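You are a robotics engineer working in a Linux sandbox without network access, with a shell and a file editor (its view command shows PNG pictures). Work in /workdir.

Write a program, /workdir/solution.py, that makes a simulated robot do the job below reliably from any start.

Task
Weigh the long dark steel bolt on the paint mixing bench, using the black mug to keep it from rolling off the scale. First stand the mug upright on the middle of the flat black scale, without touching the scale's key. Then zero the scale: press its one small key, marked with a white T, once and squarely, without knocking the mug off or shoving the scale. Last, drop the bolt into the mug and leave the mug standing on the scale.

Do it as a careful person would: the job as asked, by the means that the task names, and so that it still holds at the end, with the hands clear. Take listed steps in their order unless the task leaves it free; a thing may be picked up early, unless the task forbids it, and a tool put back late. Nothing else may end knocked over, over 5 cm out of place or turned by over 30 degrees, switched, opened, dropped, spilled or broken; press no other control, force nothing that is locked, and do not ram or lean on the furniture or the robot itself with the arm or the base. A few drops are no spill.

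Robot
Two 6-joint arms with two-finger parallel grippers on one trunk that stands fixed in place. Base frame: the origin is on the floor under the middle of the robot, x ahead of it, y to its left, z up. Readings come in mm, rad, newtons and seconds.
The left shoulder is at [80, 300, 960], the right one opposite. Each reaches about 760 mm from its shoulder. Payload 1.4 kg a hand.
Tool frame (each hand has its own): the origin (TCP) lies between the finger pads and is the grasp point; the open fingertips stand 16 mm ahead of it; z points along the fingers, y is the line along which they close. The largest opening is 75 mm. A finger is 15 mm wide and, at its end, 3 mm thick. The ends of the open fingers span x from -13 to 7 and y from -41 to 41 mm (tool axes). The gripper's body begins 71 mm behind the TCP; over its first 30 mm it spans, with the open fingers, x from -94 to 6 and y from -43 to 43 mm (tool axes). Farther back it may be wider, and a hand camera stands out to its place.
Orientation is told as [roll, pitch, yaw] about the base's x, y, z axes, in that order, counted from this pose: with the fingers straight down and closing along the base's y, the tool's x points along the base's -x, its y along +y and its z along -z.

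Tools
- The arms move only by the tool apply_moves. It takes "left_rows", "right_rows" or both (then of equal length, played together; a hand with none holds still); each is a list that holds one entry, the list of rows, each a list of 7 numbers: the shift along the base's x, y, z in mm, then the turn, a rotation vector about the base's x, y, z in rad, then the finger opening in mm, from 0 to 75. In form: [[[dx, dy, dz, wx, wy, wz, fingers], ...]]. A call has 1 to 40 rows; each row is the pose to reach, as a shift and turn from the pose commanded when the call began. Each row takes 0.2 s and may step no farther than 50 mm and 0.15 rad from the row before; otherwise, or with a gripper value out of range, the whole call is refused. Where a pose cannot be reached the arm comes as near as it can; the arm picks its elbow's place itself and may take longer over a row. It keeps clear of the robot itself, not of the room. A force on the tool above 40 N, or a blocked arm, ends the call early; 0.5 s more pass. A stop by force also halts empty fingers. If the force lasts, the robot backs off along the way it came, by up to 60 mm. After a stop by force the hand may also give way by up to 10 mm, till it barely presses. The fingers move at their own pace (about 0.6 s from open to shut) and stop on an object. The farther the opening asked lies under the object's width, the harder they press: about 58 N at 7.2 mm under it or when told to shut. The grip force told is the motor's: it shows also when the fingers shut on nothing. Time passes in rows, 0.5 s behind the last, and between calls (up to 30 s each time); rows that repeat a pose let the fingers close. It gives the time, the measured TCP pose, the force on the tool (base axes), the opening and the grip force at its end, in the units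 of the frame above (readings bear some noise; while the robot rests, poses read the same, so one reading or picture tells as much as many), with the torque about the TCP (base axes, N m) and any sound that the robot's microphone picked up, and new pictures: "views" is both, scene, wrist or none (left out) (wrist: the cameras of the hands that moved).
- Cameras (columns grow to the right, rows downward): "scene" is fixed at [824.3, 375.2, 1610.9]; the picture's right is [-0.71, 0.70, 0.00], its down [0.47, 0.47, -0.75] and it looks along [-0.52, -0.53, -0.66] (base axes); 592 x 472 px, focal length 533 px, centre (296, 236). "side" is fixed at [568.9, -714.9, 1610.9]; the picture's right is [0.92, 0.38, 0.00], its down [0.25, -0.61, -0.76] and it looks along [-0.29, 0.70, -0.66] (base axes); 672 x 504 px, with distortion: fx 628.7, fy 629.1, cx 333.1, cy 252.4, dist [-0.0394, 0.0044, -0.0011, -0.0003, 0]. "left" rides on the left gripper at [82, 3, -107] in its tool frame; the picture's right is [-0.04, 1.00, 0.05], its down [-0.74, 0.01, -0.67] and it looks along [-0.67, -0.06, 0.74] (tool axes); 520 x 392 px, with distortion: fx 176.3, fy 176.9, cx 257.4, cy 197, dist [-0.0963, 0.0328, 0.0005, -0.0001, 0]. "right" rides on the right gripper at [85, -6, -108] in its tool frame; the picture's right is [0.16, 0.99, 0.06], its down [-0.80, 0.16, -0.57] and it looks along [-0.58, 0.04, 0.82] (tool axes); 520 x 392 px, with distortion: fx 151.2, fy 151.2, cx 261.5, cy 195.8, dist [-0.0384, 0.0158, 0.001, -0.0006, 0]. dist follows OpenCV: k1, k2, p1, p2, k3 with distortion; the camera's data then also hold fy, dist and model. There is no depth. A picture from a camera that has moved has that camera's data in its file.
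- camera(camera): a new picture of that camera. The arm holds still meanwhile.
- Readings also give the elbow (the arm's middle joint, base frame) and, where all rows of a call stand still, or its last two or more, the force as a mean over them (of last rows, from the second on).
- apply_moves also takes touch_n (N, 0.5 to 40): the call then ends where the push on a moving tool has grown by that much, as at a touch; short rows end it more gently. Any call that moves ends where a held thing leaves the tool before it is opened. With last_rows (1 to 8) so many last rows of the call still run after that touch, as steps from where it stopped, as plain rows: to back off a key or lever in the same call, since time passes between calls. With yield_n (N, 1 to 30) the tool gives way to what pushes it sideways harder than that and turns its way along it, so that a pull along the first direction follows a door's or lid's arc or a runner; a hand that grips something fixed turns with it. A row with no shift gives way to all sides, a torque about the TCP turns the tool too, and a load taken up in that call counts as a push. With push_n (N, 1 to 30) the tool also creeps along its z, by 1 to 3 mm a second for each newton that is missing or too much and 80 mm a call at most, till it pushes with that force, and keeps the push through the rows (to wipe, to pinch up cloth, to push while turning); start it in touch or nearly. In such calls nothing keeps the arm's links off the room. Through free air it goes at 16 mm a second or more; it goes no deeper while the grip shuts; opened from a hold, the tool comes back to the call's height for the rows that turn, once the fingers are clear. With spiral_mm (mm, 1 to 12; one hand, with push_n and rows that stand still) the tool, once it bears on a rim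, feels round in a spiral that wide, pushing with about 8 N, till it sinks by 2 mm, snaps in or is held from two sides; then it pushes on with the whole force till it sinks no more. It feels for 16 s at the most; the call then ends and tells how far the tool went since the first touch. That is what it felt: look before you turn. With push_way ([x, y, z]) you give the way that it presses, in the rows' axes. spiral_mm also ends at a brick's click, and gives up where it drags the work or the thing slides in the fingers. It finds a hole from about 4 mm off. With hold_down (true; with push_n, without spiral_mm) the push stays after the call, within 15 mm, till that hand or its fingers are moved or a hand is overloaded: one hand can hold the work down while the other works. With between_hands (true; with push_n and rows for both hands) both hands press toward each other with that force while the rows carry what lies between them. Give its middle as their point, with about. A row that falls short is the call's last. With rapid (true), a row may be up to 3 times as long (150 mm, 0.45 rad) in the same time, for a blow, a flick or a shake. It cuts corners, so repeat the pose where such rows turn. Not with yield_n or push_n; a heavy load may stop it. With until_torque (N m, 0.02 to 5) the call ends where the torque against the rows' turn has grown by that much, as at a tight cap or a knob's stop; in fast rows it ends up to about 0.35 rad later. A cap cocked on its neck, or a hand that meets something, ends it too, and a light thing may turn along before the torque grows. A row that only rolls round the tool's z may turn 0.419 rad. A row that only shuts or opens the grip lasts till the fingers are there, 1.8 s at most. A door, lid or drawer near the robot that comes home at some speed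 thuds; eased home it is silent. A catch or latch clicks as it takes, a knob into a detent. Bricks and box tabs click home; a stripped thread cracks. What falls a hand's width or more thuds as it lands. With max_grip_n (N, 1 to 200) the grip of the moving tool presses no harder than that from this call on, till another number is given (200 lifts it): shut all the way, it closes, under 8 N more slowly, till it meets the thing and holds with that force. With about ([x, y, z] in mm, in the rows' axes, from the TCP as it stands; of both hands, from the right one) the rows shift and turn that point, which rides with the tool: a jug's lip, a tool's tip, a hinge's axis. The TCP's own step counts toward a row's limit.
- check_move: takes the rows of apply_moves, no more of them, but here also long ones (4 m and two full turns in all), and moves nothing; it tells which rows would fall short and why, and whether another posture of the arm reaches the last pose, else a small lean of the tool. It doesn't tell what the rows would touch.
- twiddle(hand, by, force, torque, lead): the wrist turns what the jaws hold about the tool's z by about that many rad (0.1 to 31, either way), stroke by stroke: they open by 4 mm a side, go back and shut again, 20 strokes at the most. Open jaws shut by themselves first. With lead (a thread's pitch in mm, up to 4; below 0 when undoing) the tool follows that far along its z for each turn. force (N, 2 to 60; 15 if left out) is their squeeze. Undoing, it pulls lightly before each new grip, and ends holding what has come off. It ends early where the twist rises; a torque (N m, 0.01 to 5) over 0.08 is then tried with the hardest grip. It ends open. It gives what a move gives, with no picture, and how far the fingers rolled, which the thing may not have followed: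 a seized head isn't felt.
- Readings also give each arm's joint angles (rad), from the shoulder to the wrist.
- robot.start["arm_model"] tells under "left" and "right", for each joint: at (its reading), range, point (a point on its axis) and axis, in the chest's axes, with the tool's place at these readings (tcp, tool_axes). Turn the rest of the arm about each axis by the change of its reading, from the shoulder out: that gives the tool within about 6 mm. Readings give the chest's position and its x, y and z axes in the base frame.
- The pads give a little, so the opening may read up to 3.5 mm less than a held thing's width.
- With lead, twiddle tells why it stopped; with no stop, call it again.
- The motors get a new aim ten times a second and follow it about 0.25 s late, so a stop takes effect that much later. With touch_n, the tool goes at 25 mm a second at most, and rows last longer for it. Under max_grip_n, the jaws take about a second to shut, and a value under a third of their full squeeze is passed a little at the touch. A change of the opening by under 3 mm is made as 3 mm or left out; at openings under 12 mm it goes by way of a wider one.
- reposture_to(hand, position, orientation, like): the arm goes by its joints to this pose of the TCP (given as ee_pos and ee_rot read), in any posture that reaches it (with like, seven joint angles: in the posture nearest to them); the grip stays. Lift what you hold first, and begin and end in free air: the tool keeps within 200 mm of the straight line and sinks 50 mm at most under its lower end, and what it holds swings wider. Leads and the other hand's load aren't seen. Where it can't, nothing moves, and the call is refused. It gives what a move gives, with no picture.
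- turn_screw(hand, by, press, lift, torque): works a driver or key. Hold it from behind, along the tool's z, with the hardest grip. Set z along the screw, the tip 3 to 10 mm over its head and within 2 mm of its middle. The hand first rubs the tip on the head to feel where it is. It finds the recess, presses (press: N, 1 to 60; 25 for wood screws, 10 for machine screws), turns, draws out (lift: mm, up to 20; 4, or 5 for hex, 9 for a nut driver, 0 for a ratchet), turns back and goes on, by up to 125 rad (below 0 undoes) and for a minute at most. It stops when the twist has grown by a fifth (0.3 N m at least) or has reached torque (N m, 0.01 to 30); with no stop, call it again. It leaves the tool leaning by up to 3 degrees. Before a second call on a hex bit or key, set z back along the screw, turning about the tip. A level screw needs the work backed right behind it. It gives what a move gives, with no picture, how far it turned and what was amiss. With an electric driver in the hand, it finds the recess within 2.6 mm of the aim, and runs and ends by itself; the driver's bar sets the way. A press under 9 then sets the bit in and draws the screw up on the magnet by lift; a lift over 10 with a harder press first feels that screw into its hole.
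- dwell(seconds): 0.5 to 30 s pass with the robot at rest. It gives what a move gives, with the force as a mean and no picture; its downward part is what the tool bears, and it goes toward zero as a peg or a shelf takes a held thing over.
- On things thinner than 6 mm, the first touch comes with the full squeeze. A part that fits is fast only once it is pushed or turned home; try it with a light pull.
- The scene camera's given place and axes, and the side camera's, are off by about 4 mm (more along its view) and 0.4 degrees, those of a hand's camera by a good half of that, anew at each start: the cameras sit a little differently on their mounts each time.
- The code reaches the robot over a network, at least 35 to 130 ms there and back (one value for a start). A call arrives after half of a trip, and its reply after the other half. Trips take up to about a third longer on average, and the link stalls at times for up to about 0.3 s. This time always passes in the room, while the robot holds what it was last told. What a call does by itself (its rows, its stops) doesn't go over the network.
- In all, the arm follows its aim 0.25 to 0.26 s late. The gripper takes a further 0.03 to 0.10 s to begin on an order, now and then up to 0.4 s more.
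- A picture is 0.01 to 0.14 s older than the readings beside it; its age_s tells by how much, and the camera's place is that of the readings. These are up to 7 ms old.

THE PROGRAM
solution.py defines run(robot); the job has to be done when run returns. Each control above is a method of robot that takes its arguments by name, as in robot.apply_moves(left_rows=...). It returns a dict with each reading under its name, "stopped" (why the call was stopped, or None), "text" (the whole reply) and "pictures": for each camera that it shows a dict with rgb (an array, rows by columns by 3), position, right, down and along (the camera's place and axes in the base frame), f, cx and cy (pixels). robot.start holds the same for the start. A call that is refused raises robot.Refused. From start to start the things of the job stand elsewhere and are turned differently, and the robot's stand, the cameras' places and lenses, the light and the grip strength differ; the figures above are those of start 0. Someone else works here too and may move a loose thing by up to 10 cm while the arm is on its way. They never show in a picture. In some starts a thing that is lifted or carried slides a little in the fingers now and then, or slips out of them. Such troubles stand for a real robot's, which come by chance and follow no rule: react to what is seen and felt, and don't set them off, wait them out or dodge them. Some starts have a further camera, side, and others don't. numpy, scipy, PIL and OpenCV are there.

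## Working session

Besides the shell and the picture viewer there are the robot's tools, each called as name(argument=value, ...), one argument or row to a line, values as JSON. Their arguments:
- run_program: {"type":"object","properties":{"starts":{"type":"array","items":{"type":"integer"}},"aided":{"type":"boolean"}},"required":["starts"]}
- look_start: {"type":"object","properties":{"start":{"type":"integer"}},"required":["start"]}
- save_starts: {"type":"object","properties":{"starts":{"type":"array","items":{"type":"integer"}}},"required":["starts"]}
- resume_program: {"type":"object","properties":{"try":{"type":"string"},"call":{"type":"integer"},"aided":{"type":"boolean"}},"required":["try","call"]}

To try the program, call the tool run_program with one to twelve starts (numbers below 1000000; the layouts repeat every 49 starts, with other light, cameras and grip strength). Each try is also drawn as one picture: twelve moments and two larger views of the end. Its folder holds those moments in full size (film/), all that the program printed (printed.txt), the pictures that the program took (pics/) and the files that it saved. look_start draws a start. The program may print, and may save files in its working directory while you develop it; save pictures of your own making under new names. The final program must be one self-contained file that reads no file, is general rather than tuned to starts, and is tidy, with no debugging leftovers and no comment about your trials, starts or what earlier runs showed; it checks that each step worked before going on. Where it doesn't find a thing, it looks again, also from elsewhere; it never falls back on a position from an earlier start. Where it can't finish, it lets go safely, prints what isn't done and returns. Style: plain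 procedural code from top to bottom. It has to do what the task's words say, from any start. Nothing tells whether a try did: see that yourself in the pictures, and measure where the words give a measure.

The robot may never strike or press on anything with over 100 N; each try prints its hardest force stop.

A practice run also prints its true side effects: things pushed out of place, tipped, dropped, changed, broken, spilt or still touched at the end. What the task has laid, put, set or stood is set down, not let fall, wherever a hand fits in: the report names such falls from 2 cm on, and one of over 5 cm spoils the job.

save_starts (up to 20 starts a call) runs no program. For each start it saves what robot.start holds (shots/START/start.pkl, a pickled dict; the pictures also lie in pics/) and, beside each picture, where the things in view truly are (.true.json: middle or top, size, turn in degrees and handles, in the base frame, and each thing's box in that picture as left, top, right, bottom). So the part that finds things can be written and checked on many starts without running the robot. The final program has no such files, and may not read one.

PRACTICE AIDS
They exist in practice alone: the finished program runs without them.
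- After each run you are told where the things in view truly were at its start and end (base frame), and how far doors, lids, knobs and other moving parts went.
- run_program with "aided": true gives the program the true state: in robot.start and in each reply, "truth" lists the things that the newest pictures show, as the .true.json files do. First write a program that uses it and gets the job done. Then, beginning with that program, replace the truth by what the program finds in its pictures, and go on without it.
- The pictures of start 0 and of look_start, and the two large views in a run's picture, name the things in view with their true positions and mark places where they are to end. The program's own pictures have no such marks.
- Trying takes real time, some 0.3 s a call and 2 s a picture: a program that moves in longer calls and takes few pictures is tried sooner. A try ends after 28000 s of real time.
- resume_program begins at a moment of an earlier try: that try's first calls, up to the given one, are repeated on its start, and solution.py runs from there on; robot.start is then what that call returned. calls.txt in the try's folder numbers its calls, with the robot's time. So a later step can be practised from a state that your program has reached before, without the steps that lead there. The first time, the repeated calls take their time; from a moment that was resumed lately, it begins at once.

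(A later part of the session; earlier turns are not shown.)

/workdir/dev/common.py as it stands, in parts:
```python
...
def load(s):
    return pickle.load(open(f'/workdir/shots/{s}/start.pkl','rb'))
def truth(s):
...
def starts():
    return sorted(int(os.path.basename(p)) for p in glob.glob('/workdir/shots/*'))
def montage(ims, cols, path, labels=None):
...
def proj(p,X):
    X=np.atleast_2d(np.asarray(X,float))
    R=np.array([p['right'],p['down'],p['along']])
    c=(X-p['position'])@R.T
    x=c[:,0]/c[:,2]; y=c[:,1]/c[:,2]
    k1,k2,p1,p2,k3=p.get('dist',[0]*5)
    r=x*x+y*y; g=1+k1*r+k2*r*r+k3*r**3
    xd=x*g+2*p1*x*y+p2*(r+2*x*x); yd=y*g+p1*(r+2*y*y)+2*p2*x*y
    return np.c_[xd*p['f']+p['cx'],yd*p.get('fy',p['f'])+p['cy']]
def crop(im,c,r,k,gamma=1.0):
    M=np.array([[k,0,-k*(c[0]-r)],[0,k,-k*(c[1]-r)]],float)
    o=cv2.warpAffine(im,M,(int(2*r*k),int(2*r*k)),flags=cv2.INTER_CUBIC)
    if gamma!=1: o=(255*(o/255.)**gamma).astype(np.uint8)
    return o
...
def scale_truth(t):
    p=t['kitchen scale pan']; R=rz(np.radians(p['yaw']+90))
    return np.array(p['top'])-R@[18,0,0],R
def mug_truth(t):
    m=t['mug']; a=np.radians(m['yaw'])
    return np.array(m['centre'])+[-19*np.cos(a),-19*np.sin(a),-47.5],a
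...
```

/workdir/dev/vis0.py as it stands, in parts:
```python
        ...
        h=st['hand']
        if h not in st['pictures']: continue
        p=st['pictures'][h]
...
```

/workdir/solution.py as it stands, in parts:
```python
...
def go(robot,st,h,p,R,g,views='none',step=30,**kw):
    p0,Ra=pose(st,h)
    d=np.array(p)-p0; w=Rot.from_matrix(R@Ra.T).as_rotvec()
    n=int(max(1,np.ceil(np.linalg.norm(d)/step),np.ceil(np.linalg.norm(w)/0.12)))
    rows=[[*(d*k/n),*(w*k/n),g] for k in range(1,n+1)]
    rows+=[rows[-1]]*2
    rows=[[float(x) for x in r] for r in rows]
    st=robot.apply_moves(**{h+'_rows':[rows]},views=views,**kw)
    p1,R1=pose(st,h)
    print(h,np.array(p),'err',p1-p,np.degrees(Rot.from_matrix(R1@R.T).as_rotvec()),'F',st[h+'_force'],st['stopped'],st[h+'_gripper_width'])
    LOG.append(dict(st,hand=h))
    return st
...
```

```bash
mkdir -p /workdir/src; cd /workdir/src; cat > 10_head.py <<'EOF'
"""Weigh a bolt: stand the mug on the scale, press the tare key, put the bolt into the mug.

Things are found by matching their outlines to the pictures. The fixed cameras give rough places;
each hand measures its own tilt against the level scale and then aims with its own camera.
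Lengths are in mm and angles in rad. A pose is a pair (position, rotation matrix).
"""
import itertools

import cv2
import numpy as np
from scipy.ndimage import map_coordinates, maximum_filter
from scipy.optimize import least_squares
from scipy.spatial.transform import Rotation

DEG = np.pi / 180
X, Y, Z = np.eye(3)
SIDES = {"left": 1, "right": -1}

# The robot, in base or tool axes.
FINGERS_DOWN = np.diag([-1.0, 1.0, -1.0])
ARM_BASE = np.array([60.0, 300.0, 960.0])
SHOULDER_OFFSET, UPPER_ARM, FOREARM, WRIST_LINK = 20.0, 264.0, 252.3, 74.0
WRIST = np.array([-44.0, 0.0, -166.4])
HAND_CAMERA = np.array([82.0, 0.0, -109.0])
FINGERTIP = np.array([-1.0, 0.0, 16.0])

# The part of the bench that is searched, and the height at which the search begins.
BENCH_X, BENCH_Y, BENCH_Z = (290.0, 800.0), (-560.0, 490.0), 880.0

# The scale: origin in the middle of its top, x from the display toward the far edge.
SCALE_HALF, SCALE_CORNER, SCALE_HEIGHT = (110.0, 85.0), 20.0, 18.0
DISPLAY, DISPLAY_HALF = np.array([-87.0, 0.0, 0.3]), (12.6, 31.0)
KEY = np.array([-86.0, -55.0, 3.0])
PAN = np.array([15.0, 0.0, 0.0])

# The mug: origin in the middle of its rim, z upward, x toward the handle.
MUG_RADIUS, MUG_WALL, MUG_HEIGHT, HANDLE_REACH = 39.0, 4.0, 95.0, 77.0

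# The bolt: origin in its middle, z toward the head.
BOLT_HALF, SHANK_RADIUS, HEAD_RADIUS, HEAD_LENGTH = 32.5, 6.0, 10.2, 8.0
BOLT_REST_HEIGHT, BOLT_REST_SLOPE = 8.3, 5 * DEG


class Trouble(Exception):
    """A step could not be done."""


# ---------------------------------------------------------------- geometry

def unit(v):
    return v / (np.linalg.norm(v, axis=-1, keepdims=True) + 1e-12)


def turn(vector):
    return Rotation.from_rotvec(vector).as_matrix()


def turn_vector(rotation):
    return Rotation.from_matrix(rotation).as_rotvec()


def heading(v):
    return np.arctan2(v[..., 1], v[..., 0])


def bearing(angle):
    return np.stack([np.cos(angle), np.sin(angle), np.zeros_like(angle)], -1)


def wrapped(angle):
    return (angle + np.pi) % (2 * np.pi) - np.pi


def level_distance(a, b):
    return np.linalg.norm((a - b)[..., :2], axis=-1)


def to_world(pose, points):
    return pose[0] + points @ pose[1].T


def to_local(pose, points):
    return (points - pose[0]) @ pose[1]


def box(xs, ys, zs):
    return np.array(list(itertools.product(xs, ys, zs)), float)


def lying_bolt(yaw):
    """Rotation of a bolt that rests on the bench with its head toward yaw."""
    return turn(yaw * Z) @ turn((np.pi / 2 - BOLT_REST_SLOPE) * Y)


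EOF
cat > 20_body.py <<'EOF'
# ---------------------------------------------------------------- the robot's body

def arm_base(hand):
    return ARM_BASE * [1, SIDES[hand], 1]


def read_pose(reading, hand):
    rotation = Rotation.from_euler("xyz", reading[hand + "_ee_rot"]).as_matrix() @ FINGERS_DOWN
    return np.array(reading[hand + "_ee_pos"], float), rotation


def hand_parts(opening):
    """Convex pieces of the gripper in tool axes: the fingers, their roots, the rail and the motor."""
    finger = np.vstack([box((-8, 6), (0, 3), (16,)), box((-22, 7), (0, 9), (0,)),
                        box((-52, 8), (0, 25), (-32,)), box((-52, 8), (0, 25), (-56,))])
    root = np.vstack([box((-52,), (0, 25), (-32,)), box((-94, -52), (0, 25), (-50, -72))])
    parts = [(piece + opening / 2 * Y) * [1, side, 1] for piece in (finger, root) for side in (1, -1)]
    return parts + [box((-95, 7), (-46, 46), (-56, -88)), box((-75, -13), (-31, 31), (-88, -150))]


def arm_parts(reading, hand):
    """Convex pieces of a whole arm in the base frame."""
    pose = read_pose(reading, hand)
    local = hand_parts(reading[hand + "_gripper_width"])
    local += [box((-20, 90), (-12, 12), (-130, -108)), box((68, 112), (-24, 24), (-140, -98))]
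    wrist, elbow = to_world(pose, WRIST), np.array(reading[hand + "_elbow"], float)
    outward = bearing(heading(wrist - arm_base(hand)))
    across = np.cross(Z, outward)
    link = unit(pose[1][:, 2] - (pose[1][:, 2] @ across) * across)
    joints = [arm_base(hand) - 60 * Z, arm_base(hand) + SHOULDER_OFFSET * outward, elbow,
              wrist - WRIST_LINK * link, wrist, wrist + 55 * np.cross(link, across)]
    ball = 44 * unit(box((-1, 0, 1), (-1, 0, 1), (-1, 0, 1)))
    hump = elbow + 55 * np.cross(unit(joints[3] - elbow), across)
    links = list(zip(joints, joints[1:])) + [(elbow, hump, joints[3])]
    return [to_world(pose, part) for part in local] + [np.vstack([end + ball for end in ends]) for ends in links]


def reach_margin(hand, position, rotation):
    """How far tool poses lie inside the arm's reach and joint ranges, in mm (2 mm to a degree)."""
    wrist = position + rotation @ WRIST - arm_base(hand)
    outward = bearing(heading(wrist))
    across = np.cross(Z, outward)
    along = rotation[..., 2]
    sideways = (along * across).sum(-1)
    link = unit(along - sideways[..., None] * across)
    span = wrist - WRIST_LINK * link - SHOULDER_OFFSET * outward
    length = np.linalg.norm(span, axis=-1)
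    corner = np.arccos(np.clip((length ** 2 + FOREARM ** 2 - UPPER_ARM ** 2) / (2 * length * FOREARM), -1, 1))
    forearm_slope = np.arctan2(span[..., 2], (span * outward).sum(-1)) - corner
    bend = wrapped(forearm_slope - np.arctan2(link[..., 2], (link * outward).sum(-1))) / DEG
    unrolled = np.cross(across, link)
    roll = np.arccos(np.clip((unrolled * rotation[..., 0]).sum(-1), -1, 1)) / DEG
    swing = np.abs(np.arcsin(np.clip(sideways, -1, 1))) / DEG
    angles = np.minimum.reduce([101.5 - bend, bend + 73, 117 - roll, 80 - swing])
    return np.minimum.reduce([UPPER_ARM + FOREARM - length, length - 200, 2 * angles])


EOF
cat > 30_vision.py <<'EOF'
# ---------------------------------------------------------------- pictures

def project(view, points):
    """Pixels of points in the base frame; points behind the camera land far outside the picture."""
    local = (points - view["eye"]) @ view["axes"]
    depth = np.maximum(local[..., 2], 1.0)
    x, y = local[..., 0] / depth, local[..., 1] / depth
    k1, k2, p1, p2, k3 = view["dist"]
    r2 = x * x + y * y
    near = r2 < 8
    r2 = np.minimum(r2, 8)
    gain = np.maximum(1 + r2 * (k1 + r2 * (k2 + r2 * k3)), 0.6)
    u = x * gain + near * (2 * p1 * x * y + p2 * (r2 + 2 * x * x))
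    v = y * gain + near * (p1 * (r2 + 2 * y * y) + 2 * p2 * x * y)
    return np.stack([u, v], -1) * view["focal"] + view["centre"]


def sample(image, pixels):
    return map_coordinates(image, [pixels[..., 1], pixels[..., 0]], order=1, cval=np.nan)


def shade(view, points):
    """Logarithm of the brightness at points in the base frame, NaN where they are hidden."""
    return np.log(sample(view["grey"], project(view, points)))


def without(view, parts, border=2):
    """The view with everything blanked that convex parts cover."""
    mask = np.zeros(view["grey"].shape, np.uint8)
    for part in parts:
        ahead = part[(part - view["eye"]) @ view["axes"][:, 2] > 5]
        if len(ahead) > 2:
            pixels = np.clip(project(view, ahead), -5000, 5000)
            cv2.fillConvexPoly(mask, cv2.convexHull(np.round(pixels).astype(np.int32)), 1)
    mask = cv2.dilate(mask, np.ones((2 * border + 1,) * 2, np.uint8))
    return dict(view, grey=np.where(mask, np.nan, view["grey"]))


def make_view(reading, camera, tilt):
    """A picture with the robot blanked out; tilt is the error of a hand's read rotation, in tool axes."""
    picture = reading["pictures"][camera]
    rgb = np.asarray(picture["rgb"], np.float32)
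    view = {"name": camera, "rgb": rgb, "grey": cv2.GaussianBlur(rgb.mean(2), (0, 0), 0.6) + 12,
            "eye": np.array(picture["position"], float),
            "axes": np.array([picture["right"], picture["down"], picture["along"]], float).T,
            "focal": np.array([picture["f"], picture.get("fy", picture["f"])]),
            "centre": np.array([picture["cx"], picture["cy"]]) - 0.5,
            "dist": picture.get("dist", np.zeros(5))}
    for hand in SIDES:
        if hand != camera:
            view = without(view, arm_parts(reading, hand), 5)
    if camera in SIDES:
        pose = read_pose(reading, camera)
        view = without(view, [to_world(pose, part) for part in hand_parts(reading[camera + "_gripper_width"])], 3)
        fix = pose[1] @ tilt @ pose[1].T
        view.update(eye=pose[0] + fix @ (view["eye"] - pose[0]), axes=fix @ view["axes"])
    return view


# ---------------------------------------------------------------- outlines
# An outline is an array with one row for each sample of an edge: its point, its direction,
# a direction toward the brighter side, and its weight. It depends on where the eye is.

def edge_rows(points, tangents, brighter, weight):
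    rows = np.empty((len(points), 10))
    rows[:, 0:3], rows[:, 3:6], rows[:, 6:9], rows[:, 9] = points, tangents, brighter, weight
    return rows


def rounded_rectangle(half, corner, count):
    """Points round a level rectangle, and their outward directions."""
    points, outward = [], []
    for sign, t in itertools.product((1, -1), np.linspace(-0.85, 0.85, count)):
        points += [[sign * half[0], t * (half[1] - corner / 2), 0], [t * (half[0] - corner / 2), sign * half[1], 0]]
        outward += [sign * X, sign * Y]
    for direction in bearing(np.arange(15, 360, 30) * DEG) if corner else ():
        points.append(np.sign(direction) * [half[0] - corner, half[1] - corner, 0] + corner * direction)
        outward.append(direction)
    return np.array(points), np.array(outward)


def scale_outline(eye):
    rim, outward = rounded_rectangle(SCALE_HALF, SCALE_CORNER, 14)
    facing = ((eye - rim) * outward).sum(1) > 0
    rim[:, 2] = np.where(facing, 1 - SCALE_HEIGHT, -0.5)
    glass, away = rounded_rectangle(DISPLAY_HALF, 0, 8)
    return np.vstack([edge_rows(rim, np.cross(Z, outward), outward, np.where(facing, 0.4, 1.0)),
                      edge_rows(glass + DISPLAY, np.cross(Z, away), -away, 1.5)])


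def cylinder_sides(eye, radius, heights, weight=1.0):
    spread = np.arccos(min(radius / max(np.hypot(eye[0], eye[1]), 1e-6), 1.0))
    return np.vstack([edge_rows(radius * outward + np.outer(heights, Z), Z, outward, weight)
                      for outward in bearing(heading(eye) + np.array([spread, -spread]))])


def cylinder_arc(eye, radius, height, near, brighter, count, weight=1.0):
    """The near or far arc of a circle round z; brighter is (outward, upward)."""
    spread = np.arccos(min(radius / max(np.hypot(eye[0], eye[1]), 1e-6), 1.0))
    steps = np.linspace(-0.85, 0.85, count)
    outward = bearing(heading(eye) + (spread * steps if near else np.pi + (np.pi - spread) * steps))
    return edge_rows(radius * outward + height * Z, np.cross(Z, outward),
                     brighter[0] * outward + brighter[1] * Z, weight)


def mug_outline(eye):
    rows = [cylinder_sides(eye, MUG_RADIUS, np.linspace(10 - MUG_HEIGHT, -8, 14)),
            cylinder_arc(eye, MUG_RADIUS, -2.0, True, (0, 1), 20),
            cylinder_arc(eye, MUG_RADIUS - 1, 1.5 - MUG_HEIGHT, True, (0, -1), 12, 0.5)]
    if eye[2] > 10:
        rows.append(cylinder_arc(eye, MUG_RADIUS - 0.7, -0.5, False, (0, -1), 16, 0.6))
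    return np.vstack(rows)


def bolt_outline(eye):
    neck = BOLT_HALF - HEAD_LENGTH
    hidden = np.clip(9 * (eye[2] - neck) / np.hypot(eye[0], eye[1]), 0, 25)
    return np.vstack([cylinder_sides(eye, SHANK_RADIUS, np.linspace(3 - BOLT_HALF, neck - 3 - hidden, 12)),
                      cylinder_sides(eye, HEAD_RADIUS, np.linspace(neck + 2, BOLT_HALF - 2, 3)),
                      cylinder_arc(eye, HEAD_RADIUS - 0.5, BOLT_HALF, eye[2] < BOLT_HALF, (0, 1), 8),
                      cylinder_arc(eye, SHANK_RADIUS - 0.5, -BOLT_HALF, eye[2] > -BOLT_HALF, (0, -1), 5)])


def find_edges(view, outline, pose, reach):
    """Match the outline's visible samples to the strongest fitting edge within reach pixels."""
    rows = outline(to_local(pose, view["eye"]))
    points = to_world(pose, rows[:, :3])
    pixels = project(view, points)
    tangents = project(view, points + 0.3 * rows[:, 3:6] @ pose[1].T) - pixels
    brighter = project(view, points + 0.3 * rows[:, 6:9] @ pose[1].T) - pixels
    normals = unit(tangents[:, ::-1] * [-1, 1])
    normals *= np.sign((normals * brighter).sum(1, keepdims=True))
    offsets = np.arange(-reach - 0.75, reach + 0.8, 0.25)
    profile = sample(view["grey"], pixels[:, None] + offsets[:, None] * normals[:, None])
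    rise = profile[:, 6:] - profile[:, :-6]
    seen = np.isfinite(rise[:, rise.shape[1] // 2])
    rise = np.nan_to_num(rise) * (1 - 0.3 * (offsets[3:-3] / max(reach, 4)) ** 2)
    best = rise.argmax(1)
    level = profile[np.arange(len(best)), best + 3]
    found = (rise.max(1) > 2.5 + 0.03 * level) & (best > 0) & (best < rise.shape[1] - 1)
    matches = {"points": rows[:, :3], "weight": rows[:, 9], "normals": normals, "found": found,
               "targets": pixels + offsets[best + 3, None] * normals, "miss": offsets[best + 3]}
    return {key: value[seen] for key, value in matches.items()}, rows[:, 9].sum()


def support(view, outline, pose):
    """Share of the visible outline that lies on fitting edges, and the share that is visible."""
    tolerance = max(1.2, 1.2 * view["focal"][0] / np.linalg.norm(pose[0] - view["eye"]))
    edges, total = find_edges(view, outline, pose, tolerance + 2)
    visible = edges["weight"].sum()
    good = edges["weight"][edges["found"] & (np.abs(edges["miss"]) <= tolerance)].sum()
    return good / max(visible, 0.4 * total), visible / total


def fit_outline(view, outline, start, spread, reaches=(5, 3, 2), prior=None, axes=np.eye(3)):
    """Refine a pose. spread tells how far it may lie from prior, along and about the given axes."""
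    prior = prior or start
    spread = np.array(spread, float)

    def posed(state):
        change = state * spread
        return prior[0] + axes @ change[:3], turn(axes @ change[3:]) @ prior[1]

    def misfit(state, edges, softness):
        pixels = project(view, to_world(posed(state), edges["points"]))
        miss = ((pixels - edges["targets"]) * edges["normals"]).sum(1) / softness
        return np.r_[np.sign(miss) * np.sqrt(np.log1p(miss ** 2)) * edges["weight"] * edges["found"], state]

    state = np.r_[(start[0] - prior[0]) @ axes, turn_vector(start[1] @ prior[1].T) @ axes] / spread
    for reach in reaches:
        edges, _ = find_edges(view, outline, posed(state), reach)
        if edges["found"].sum() < 8:
            break
        state = least_squares(misfit, state + 1e-3, args=(edges, max(0.7, reach / 3)), method="lm", max_nfev=120).x
    return posed(state)


# ---------------------------------------------------------------- searching the bench

def bench_grid(height, step, near=None, radius=0.0):
    xs, ys = (BENCH_X, BENCH_Y) if near is None else [(c - radius, c + radius) for c in near[:2]]
    x, y = np.meshgrid(np.arange(*xs, step), np.arange(*ys, step), indexing="ij")
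    return np.stack([x, y, np.full_like(x, height)], -1)


def peaks(score, count, apart):
    places = np.argwhere((score == maximum_filter(score, apart)) & (score > 0))
    return sorted(map(tuple, places), key=lambda place: -score[place])[:count]


def flat_candidates(view, outline, rotations, grid, count):
    """The poses on a level grid where a flat thing's outline fits best, as seen from above."""
    step = grid[1, 0, 0] - grid[0, 0, 0]
    slope = np.nan_to_num(np.stack(np.gradient(cv2.GaussianBlur(shade(view, grid), (0, 0), 0.7)), -1))
    slope /= np.linalg.norm(slope, axis=-1, keepdims=True) + 0.05
    scores = []
    for rotation in rotations:
        rows = outline(1e4 * Z @ rotation)
        cells = np.round(rows[:, :3] @ rotation.T / step).astype(int)[:, :2]
        half = np.abs(cells).max()
        kernel = np.zeros((2 * half + 1, 2 * half + 1, 2), np.float32)
        np.add.at(kernel, tuple((cells + half).T), (rows[:, 6:9] @ rotation.T)[:, :2] * rows[:, 9:])
        scores.append(sum(cv2.filter2D(slope[..., k], -1, kernel[..., k], borderType=cv2.BORDER_CONSTANT)
                          for k in (0, 1)))
    best = np.argmax(scores, 0)
    return [(grid[place], rotations[best[place]]) for place in peaks(np.max(scores, 0), count, 13)]


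def mean_seen(values):
    """Mean over the last axis in which hidden samples count as zero, unless they are few."""
    return np.nansum(values, -1) / np.maximum(np.isfinite(values).sum(-1), 0.7 * values.shape[-1])


def is_colourless(view, points):
    pixels = project(view, points)
    colour = np.nansum([sample(view["rgb"][..., k], pixels) + 12 for k in range(3)], 1) + 1e-6
    colour /= np.median(view["rgb"][::8, ::8], (0, 1)) + 12
    return colour.max() < 1.35 * colour.min()


def best_of(fits, least):
    """The pose with the best rating among (rating, pose) pairs, or None if none rates high enough."""
    rating, pose = max(fits, key=lambda fit: fit[0], default=(0, None))
    return pose if rating >= least else None


def rate_scale(view, pose):
    glass, away = rounded_rectangle(DISPLAY_HALF, 0, 4)
    contrast = (shade(view, to_world(pose, DISPLAY + glass - 3 * away))
                - shade(view, to_world(pose, DISPLAY + glass + 5 * away)))
    return support(view, scale_outline, pose)[0] * (mean_seen(contrast) > 0.15)


def search_scale(view, bench):
    rotations = turn(np.outer(np.arange(-180, 180, 4) * DEG, Z))
    loose = (30, 30, 20, 0.1, 0.1, 0.2) if view["name"] in SIDES else (20, 20, 1, 0.003, 0.003, 0.2)
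    reaches = (10, 8, 6, 4, 3, 2) if view["name"] in SIDES else (5, 3, 2)
    poses = [fit_outline(view, scale_outline, pose, loose, reaches)
             for pose in flat_candidates(view, scale_outline, rotations, bench_grid(bench + SCALE_HEIGHT, 4.0), 3)]
    return best_of([(rate_scale(view, pose), pose) for pose in poses], 0.55)


def mug_contrast(view, rims, axis=Z):
    """For mugs at these rim centres: how much darker the body is than the mouth and the surroundings."""
    rims = rims[..., None, :]
    across = unit(np.cross(axis, view["eye"] - rims))
    toward = np.cross(across, axis)

    def shades(angles, radius, depths):
        angles, depths = np.array(angles)[:, None] * DEG, np.array(depths)[:, None]
        return shade(view, rims + radius * (np.cos(angles) * toward + np.sin(angles) * across) - depths * axis)

    def contrast(bright, dark):
        return mean_seen(np.clip(bright - dark, -0.5, 0.5))

    front, depths = [-55, -28, 0, 28, 55], [15, 35, 55, 75]
    body = shades(front, MUG_RADIUS, [14])
    cues = [contrast(shades([180 + a for a in front], MUG_RADIUS - 10, [0]), body),
            contrast(shades(front, MUG_RADIUS - 8, [0]), body),
            contrast(shades(front, MUG_RADIUS + 9, [MUG_HEIGHT]), shades(front, MUG_RADIUS, [MUG_HEIGHT - 14]))]
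    cues += [contrast(shades([85 * side], MUG_RADIUS + 9, depths), shades([48 * side], MUG_RADIUS, depths))
             for side in (1, -1)]
    return np.mean(cues, 0) + np.min(cues, 0)


def rate_mug(view, pose):
    front = MUG_RADIUS * bearing(heading(to_local(pose, view["eye"])) + np.linspace(-0.8, 0.8, 9))
    body = to_world(pose, np.vstack([front - 25 * Z, front - 55 * Z]))
    plausible = is_colourless(view, body) and mug_contrast(view, pose[0], pose[1][:, 2]) > 0.12
    return support(view, mug_outline, pose)[0] * plausible


def search_mug(view, foot, near=None, radius=0.0):
    """The pose of an upright mug whose foot is at about that height."""
    grid = bench_grid(foot + MUG_HEIGHT, 5.0, near, radius)
    loose = (20, 20, 8, 0.015, 0.015, 1e-4) if view["name"] in SIDES else (20, 20, 1, 0.003, 0.003, 1e-4)
    reaches = (10, 6, 4, 2) if view["name"] in SIDES else (5, 3, 2)
    poses = [fit_outline(view, mug_outline, (grid[place], np.eye(3)), loose, reaches)
             for place in peaks(mug_contrast(view, grid), 5, 7)]
    return best_of([(rate_mug(view, pose), pose) for pose in poses], 0.6)


def rate_bolt(view, pose):
    """A bolt has to fit its outline and to be darker than the bench all round it."""
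    shank = to_world(pose, np.outer(np.linspace(-28, 28, 15), Z))
    ring, _ = rounded_rectangle((BOLT_HALF + 16, 20), 12, 5)
    contrast = shade(view, pose[0] + ring @ turn(heading(pose[1][:, 2]) * Z).T) - mean_seen(shade(view, shank))
    contrast = contrast[np.isfinite(contrast)]
    plausible = len(contrast) > 12 and np.percentile(contrast, 30) > 0.15 and is_colourless(view, shank)
    share, visible = support(view, bolt_outline, pose)
    return share * plausible * (visible > 0.75)


def search_bolt(view, bench, near=None, radius=0.0):
    rotations = [lying_bolt(yaw) for yaw in np.arange(-180, 180, 7.5) * DEG]
    grid = bench_grid(bench + BOLT_REST_HEIGHT, 2.0, near, radius)
    loose = (10, 10, 2 if view["name"] in SIDES else 0.3, 0.003, 0.003, 0.3)
    poses = [fit_outline(view, bolt_outline, (place, turn(flip * Z) @ rotation), loose, (4, 3, 2))
             for place, rotation in flat_candidates(view, bolt_outline, rotations, grid, 4) for flip in (0, np.pi)]
    return best_of([(rate_bolt(view, pose), pose) for pose in poses], 0.65)


EOF
cd ../dev; cat > build.sh <<'EOF'
#!/bin/bash
# build.sh [debug]
cd /workdir; cat src/[0-9]*.py > dev/core.py
if [ -n "$1" ]; then cat dev/core.py dev/$1.py > solution.py; fi
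EOF
chmod +x build.sh; ./build.sh; cat > t_fixed.py <<'EOF'
from common import *
import core as c, time, sys
from multiprocessing import Pool
last=[]
ob=c.best_of
def bo(f,l):
    last[:]=sorted([(round(float(a),2),p) for a,p in f],key=lambda x:-x[0]); return ob(f,l)
c.best_of=bo
def second(p):
    return max([a for a,q in last if np.linalg.norm((q[0]-p)[:2])>35],default=0)
def one(s):
    d=load(s); t=truth(s); out=[]
    for cam in ('scene','side'):
        if cam not in d['pictures']: continue
        v=c.make_view(d,cam,None); t0=time.time()
        o,R=scale_truth(t); m,ma=mug_truth(t); b=t['twelve mm long bolt']
        r=[]
        for name,f,tp in (('scale',c.search_scale,o),('mug',c.search_mug,m),('bolt',c.search_bolt,np.array(b['centre']))):
            p=f(v,880)
            e=np.nan if p is None else np.linalg.norm((p[0]-tp)[:2])
            a=0 if p is None or name=='mug' else (c.wrapped(c.heading(p[1][:,0])-c.heading(R[:,0])) if name=='scale' else c.wrapped(c.heading(p[1][:,2])-np.radians(b['yaw']-90)))
            r+=[e,np.degrees(a),last[0][0] if last else 0,second(tp)]
        out.append((s,cam,np.array(r),time.time()-t0))
    return out
if __name__=='__main__':
    S=[int(a) for a in sys.argv[1:]] or starts()
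    with Pool(2) as P: res=sum(P.map(one,S),[])
    A=np.array([r[2] for r in res])
    for s,cam,r,t in res:
        if not (r[[0,4,8]]<25).all() or abs(r[9])>10 or r[[3,7,11]].max()>.5 or r[[2,6,10]].min()<.7: print(s,cam,r[:4],r[4:8],r[8:])
    print('med',np.nanmedian(abs(A),0)); print('max',np.nanmax(abs(A),0)); print('t',np.mean([r[3] for r in res]))
EOF
OMP_NUM_THREADS=1 python3 t_fixed.py
```

```text
0 scene [5.89 0.32 0.8  0.31] [10.77  0.    0.89  0.19] [ 5.03 -0.23  0.95  0.79]
0 side [ 6.32 -0.13  0.91  0.53] [5.85 0.   0.81 0.51] [  6.33 -11.6    0.7    0.56]
1 scene [ 5.09 -0.33  0.9   0.59] [2.62 0.   0.8  0.21] [6.84 0.71 0.74 0.53]
1 side [ 6.94 -0.12  0.92  0.36] [10.57  0.    0.87  0.17] [5.21 0.23 0.91 0.79]
2 scene [ 7.28 -1.04  0.93  0.55] [8.9  0.   0.83 0.2 ] [nan 0.  0.6 0.6]
2 side [0.98 0.01 0.92 0.65] [3.66 0.   0.87 0.46] [617.66 131.28   0.77   0.77]
3 scene [14.64  0.76  0.87  0.54] [17.61  0.    0.92  0.33] [13.88  0.53  0.95  0.7 ]
3 side [7.61 0.26 0.97 0.59] [9.09 0.   0.9  0.54] [318.37 -88.72   0.77   0.77]
4 scene [ 2.72 -0.31  0.94  0.63] [3.84 0.   0.78 0.32] [2.73 0.12 0.72 0.6 ]
4 side [ 9.32 -0.62  0.91  0.64] [ nan 0.   0.22 0.21] [394.63  -1.59   0.7    0.7 ]
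5 scene [15.6  -0.35  0.8   0.51] [ nan 0.   0.17 0.15] [18.06  1.27  0.93  0.6 ]
5 side [ 4.31 -0.28  0.92  0.61] [8.81 0.   0.91 0.33] [3.12 0.7  0.79 0.77]
6 scene [14.79  0.49  0.92  0.55] [17.96  0.    0.9   0.56] [12.34  0.96  0.91  0.77]
6 side [2.47 0.48 0.87 0.52] [1.75 0.   0.94 0.25] [ 2.04 -0.02  0.91  0.72]
7 scene [5.19 0.12 0.86 0.52] [5.05 0.   0.8  0.24] [6.39 1.3  1.   0.53]
7 side [13.39  0.08  0.91  0.53] [10.42  0.    0.66  0.42] [14.2  -6.08  0.79  0.7 ]
8 scene [4.66 0.72 0.79 0.52] [9.32 0.   0.89 0.23] [ 3.9  -0.03  0.95  0.7 ]
8 side [1.78 0.23 0.86 0.54] [4.03 0.   0.75 0.14] [   4.98 -176.19    0.7     0.65]
9 scene [ 8.95 -0.19  0.81  0.65] [9.   0.   0.95 0.19] [693.01 -63.     0.67   0.67]
9 side [ 4.42 -0.63  0.96  0.64] [0.58 0.   0.81 0.33] [ nan 0.   0.51 0.51]
10 scene [ 3.85 -0.15  0.95  0.57] [6.87 0.   0.75 0.2 ] [3.58 1.28 0.86 0.79]
10 side [4.1  0.13 0.87 0.52] [4.97 0.   0.84 0.17] [5.01 2.24 0.72 0.63]
11 scene [13.65 -0.18  0.9   0.57] [9.21 0.   0.8  0.27] [ 8.97 -0.54  0.79  0.65]
11 side [ 7.6  -0.97  0.94  0.61] [ nan 0.   0.27 0.27] [  13.93 -175.63    0.67    0.67]
12 scene [10.98 -0.34  0.82  0.54] [6.67 0.   0.76 0.14] [226.31  64.61   0.67   0.67]
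12 side [6.6  0.83 0.78 0.58] [6.42 0.   0.74 0.13] [7.81 0.08 0.81 0.63]
13 scene [18.74  1.36  0.94  0.63] [24.67  0.    0.74  0.48] [ nan 0.   0.63 0.63]
13 side [ 2.58 -0.19  0.91  0.54] [ nan 0.   0.34 0.34] [nan 0.  0.6 0.6]
14 scene [ 2.35 -0.15  0.88  0.53] [4.44 0.   0.79 0.16] [ 2.08 -0.57  0.88  0.63]
14 side [10.05  0.31  0.89  0.58] [8.71 0.   0.67 0.56] [258.59 -33.44   0.79   0.79]
15 scene [ 4.19 -0.29  0.87  0.65] [nan 0.  0.2 0.2] [13.53  6.14  0.67  0.51]
15 side [10.13  0.87  0.91  0.52] [10.06  0.    0.92  0.16] [ 8.02 -1.29  0.72  0.7 ]
16 scene [ 6.71 -0.43  0.94  0.53] [7.44 0.   0.73 0.15] [ 4.95 -0.17  0.91  0.77]
16 side [ 5.48 -0.03  0.82  0.54] [11.69  0.    0.91  0.14] [ 0.43 -0.14  1.    0.67]
17 scene [ 6.82 -0.06  0.88  0.59] [10.69  0.    0.87  0.42] [ nan 0.   0.47 0.47]
17 side [ 2.31 -0.83  0.93  0.53] [3.42 0.   0.66 0.2 ] [1.48 0.22 0.77 0.65]
18 scene [6.55 0.   0.88 0.63] [10.25  0.    0.81  0.11] [ 7.11 -0.03  0.88  0.53]
18 side [ 3.02 -0.41  0.9   0.59] [2.39 0.   0.67 0.17] [4.08 0.6  0.67 0.53]
19 scene [12.2  -0.03  0.89  0.53] [9.3  0.   0.6  0.17] [222.66  -9.01   0.65   0.65]
19 side [6.17 0.35 0.87 0.53] [6.35 0.   0.92 0.19] [ nan 0.   0.51 0.51]
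20 scene [9.66 0.31 0.91 0.53] [5.68 0.   0.8  0.18] [16.31  1.68  0.86  0.49]
21 scene [ 2.15 -0.15  0.91  0.57] [0.95 0.   0.67 0.17] [1.71 0.64 0.93 0.84]
21 side [17.41 -0.55  0.92  0.56] [ nan 0.   0.23 0.23] [17.55  0.94  0.95  0.65]
22 scene [1.94 0.11 0.89 0.54] [3.36 0.   0.94 0.46] [1.7  0.77 0.84 0.7 ]
22 side [ 6.79 -0.68  0.94  0.62] [6.62 0.   0.81 0.27] [8.1  1.21 0.77 0.44]
23 scene [10.75  0.17  0.78  0.52] [9.19 0.   0.79 0.14] [ 239.77 -135.8     0.81    0.81]
23 side [15.06  0.32  0.91  0.54] [12.86  0.    0.78  0.41] [10.87  0.23  0.98  0.72]
24 scene [3.41 0.23 0.86 0.72] [3.89 0.   0.84 0.61] [311.05 -32.79   0.72   0.72]
24 side [6.44 0.37 0.89 0.52] [4.58 0.   0.97 0.27] [ 5.83 -0.67  0.95  0.72]
25 scene [3.54 0.43 0.84 0.55] [7.07 0.   0.91 0.22] [ nan 0.   0.63 0.63]
25 side [ 7.17 -0.61  0.88  0.  ] [3.61 0.   0.78 0.22] [5.48 1.05 0.95 0.63]
26 scene [ 6.8  -0.11  0.83  0.55] [4.41 0.   0.76 0.28] [ nan 0.   0.53 0.53]
26 side [11.14 -0.07  0.91  0.57] [10.8   0.    0.69  0.18] [126.92  46.9    0.72   0.72]
27 scene [ 6.72 -0.53  0.88  0.59] [6.39 0.   0.83 0.21] [5.91 0.94 0.88 0.  ]
27 side [6.49 0.09 0.9  0.53] [8.05 0.   0.8  0.13] [ 7.38 -0.01  0.84  0.67]
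28 scene [5.09 0.47 0.91 0.53] [ nan 0.   0.21 0.21] [4.11 0.1  0.95 0.51]
28 side [ 9.43 -0.58  0.86  0.59] [10.97  0.    0.9   0.18] [ 9.89 -1.01  0.95  0.  ]
29 scene [19.85 -0.31  0.88  0.52] [23.62  0.    0.82  0.52] [ 16.8  179.61   0.74   0.65]
29 side [ 1.33 -0.11  0.83  0.61] [ nan 0.   0.11 0.11] [287.99  85.34   0.7    0.7 ]
30 scene [ 9.81 -0.71  0.82  0.63] [6.17 0.   0.78 0.25] [nan  0.  0.  0.]
30 side [8.59 0.63 0.92 0.39] [6.26 0.   0.88 0.21] [410.27 155.69   0.7    0.7 ]
31 scene [2.52 0.01 0.82 0.6 ] [6.84 0.   0.96 0.22] [nan 0.  0.6 0.6]
31 side [4.   0.18 0.91 0.59] [6.23 0.   0.78 0.21] [  6.27 175.76   0.67   0.44]
32 scene [ nan 0.   0.29 0.29] [14.76  0.    0.95  0.51] [666.83 -68.96   0.79   0.79]
32 side [ 5.71 -0.36  0.79  0.22] [ nan 0.   0.21 0.18] [12.07 -1.07  1.    0.  ]
33 scene [ 5.88 -0.1   0.87  0.53] [9.08 0.   0.87 0.47] [ 4.27 -0.17  0.91  0.79]
33 side [ 2.32 -0.39  0.9   0.64] [2.29 0.   0.85 0.21] [307.53 -54.22   0.72   0.72]
34 scene [18.21 -0.68  0.92  0.56] [19.02  0.    0.93  0.21] [19.2  -1.27  0.93  0.49]
34 side [ 5.4  -0.42  0.81  0.52] [ nan 0.   0.16 0.16] [ 5.69 -3.76  0.81  0.56]
35 scene [12.85  0.33  0.77  0.48] [15.93  0.    0.88  0.25] [11.25  0.12  0.84  0.72]
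35 side [ 2.33 -0.12  0.89  0.55] [ nan 0.   0.33 0.33] [1.73 1.55 0.84 0.77]
36 scene [ 3.1  -1.08  0.7   0.56] [4.27 0.   0.71 0.  ] [ 4.64 -0.86  1.    0.63]
36 side [19.56  0.46  0.91  0.55] [17.4   0.    0.87  0.52] [407.58 -49.94   0.79   0.79]
37 scene [7.8  0.09 0.79 0.59] [7.79 0.   0.75 0.2 ] [268.65 -72.05   0.65   0.65]
37 side [15.29 -0.72  0.91  0.54] [9.74 0.   0.7  0.32] [14.65  0.6   0.88  0.51]
38 scene [ 8.19 -0.84  0.88  0.54] [7.16 0.   0.85 0.51] [ 9.31 -2.35  0.79  0.72]
38 side [4.53 0.24 0.85 0.61] [8.84 0.   0.97 0.25] [  71.77 -175.17    0.7     0.7 ]
39 scene [5.38 0.07 0.91 0.73] [nan 0.  0.3 0.3] [ 305.24 -126.45    0.77    0.77]
39 side [ 6.7  -0.56  0.87  0.52] [ nan 0.   0.23 0.13] [ nan 0.   0.63 0.6 ]
med [6.6  0.32 0.89 0.55 7.44 0.   0.8  0.21 8.97 0.99 0.79 0.65]
max [ 19.85   1.36   0.97   0.73  24.67   0.     0.97   0.61 693.01 179.61   1.     0.84]
t 1.4115199744701385
```

```bash
cd /workdir/dev; cat >> common.py <<'EOF'
def show(c,v,centre,r,size,outs=(),gamma=.8):
    u=c.project(v,np.array(centre,float)); k=size/(2*r)
    im=v['rgb'].copy(); m=np.isnan(v['grey']); im[m]=im[m]*[1,.8,.8]+[30,0,0]
    o=np.ascontiguousarray(crop(np.clip(im,0,255).astype(np.uint8),u,r,k,gamma))
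    for ol,pose in outs:
        e,_=c.find_edges(v,ol,pose,3)
        for q,f in zip(c.project(v,c.to_world(pose,e['points'])),e['found']&(abs(e['miss'])<1.5)):
            cv2.circle(o,tuple(np.round((q-u+r)*k).astype(int)),1,(0,255,0) if f else (255,0,255),-1)
    return o
EOF
cat > m6.py <<'EOF'
from common import *
import core as c
ims=[];lab=[]
for x in '2c 2s 3s 4s 9c 9s 12c 13c 13s 14s 17c 19c 19s 23c 24c 25c 26c 26s 29s 30c 30s 31c 32c 33s 36s 37c 38s 39c 39s 15c 18s 11s'.split():
    s=int(x[:-1]); v=c.make_view(load(s),'scene' if x[-1]=='c' else 'side',None)
    ims.append(show(c,v,truth(s)['twelve mm long bolt']['centre'],35,175)); lab.append(x)
for x in '4s 5c 11s 13s 15c 21s 28c 29s 32s 34s 35s 39c 39s 19c 7s'.split():
    s=int(x[:-1]); v=c.make_view(load(s),'scene' if x[-1]=='c' else 'side',None)
    m=mug_truth(truth(s))[0]
    p=c.fit_outline(v,c.mug_outline,(m+[0,0,95],np.eye(3)),(20, 20, 1, 0.003, 0.003, 1e-4),(8,5,3,2))
    print(x,np.round([c.support(v,c.mug_outline,p)[0],c.mug_contrast(v,p[0]),c.rate_mug(v,p)],2),end='; ')
    ims.append(show(c,v,m+[0,0,50],55,175,[(c.mug_outline,p)])); lab.append(x)
v=c.make_view(load(32),'scene',None); ims.append(show(c,v,scale_truth(truth(32))[0],80,175)); lab.append('32')
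montage(ims,8,'/workdir/view/a.png',lab)
EOF
python3 m6.py
```

```text
4s [0.7  0.46 0.7 ]; 5c [0.68 0.17 0.68]; 11s [0.91 0.29 0.91]; 13s [0.77 0.31 0.77]; 15c [0.71 0.38 0.71]; 21s [0.71 0.25 0.71]; 28c [0.81 0.71 0.81]; 29s [ 0.66 -0.04  0.  ]; 32s [0.72 0.5  0.72]; 34s [0.65 0.08 0.  ]; 35s [0.71 0.49 0.71]; 39c [0.67 0.23 0.67]; 39s [ 0.66 -0.04  0.  ]; 19c [0.6  0.33 0.6 ]; 7s [0.66 0.45 0.66]; 
```

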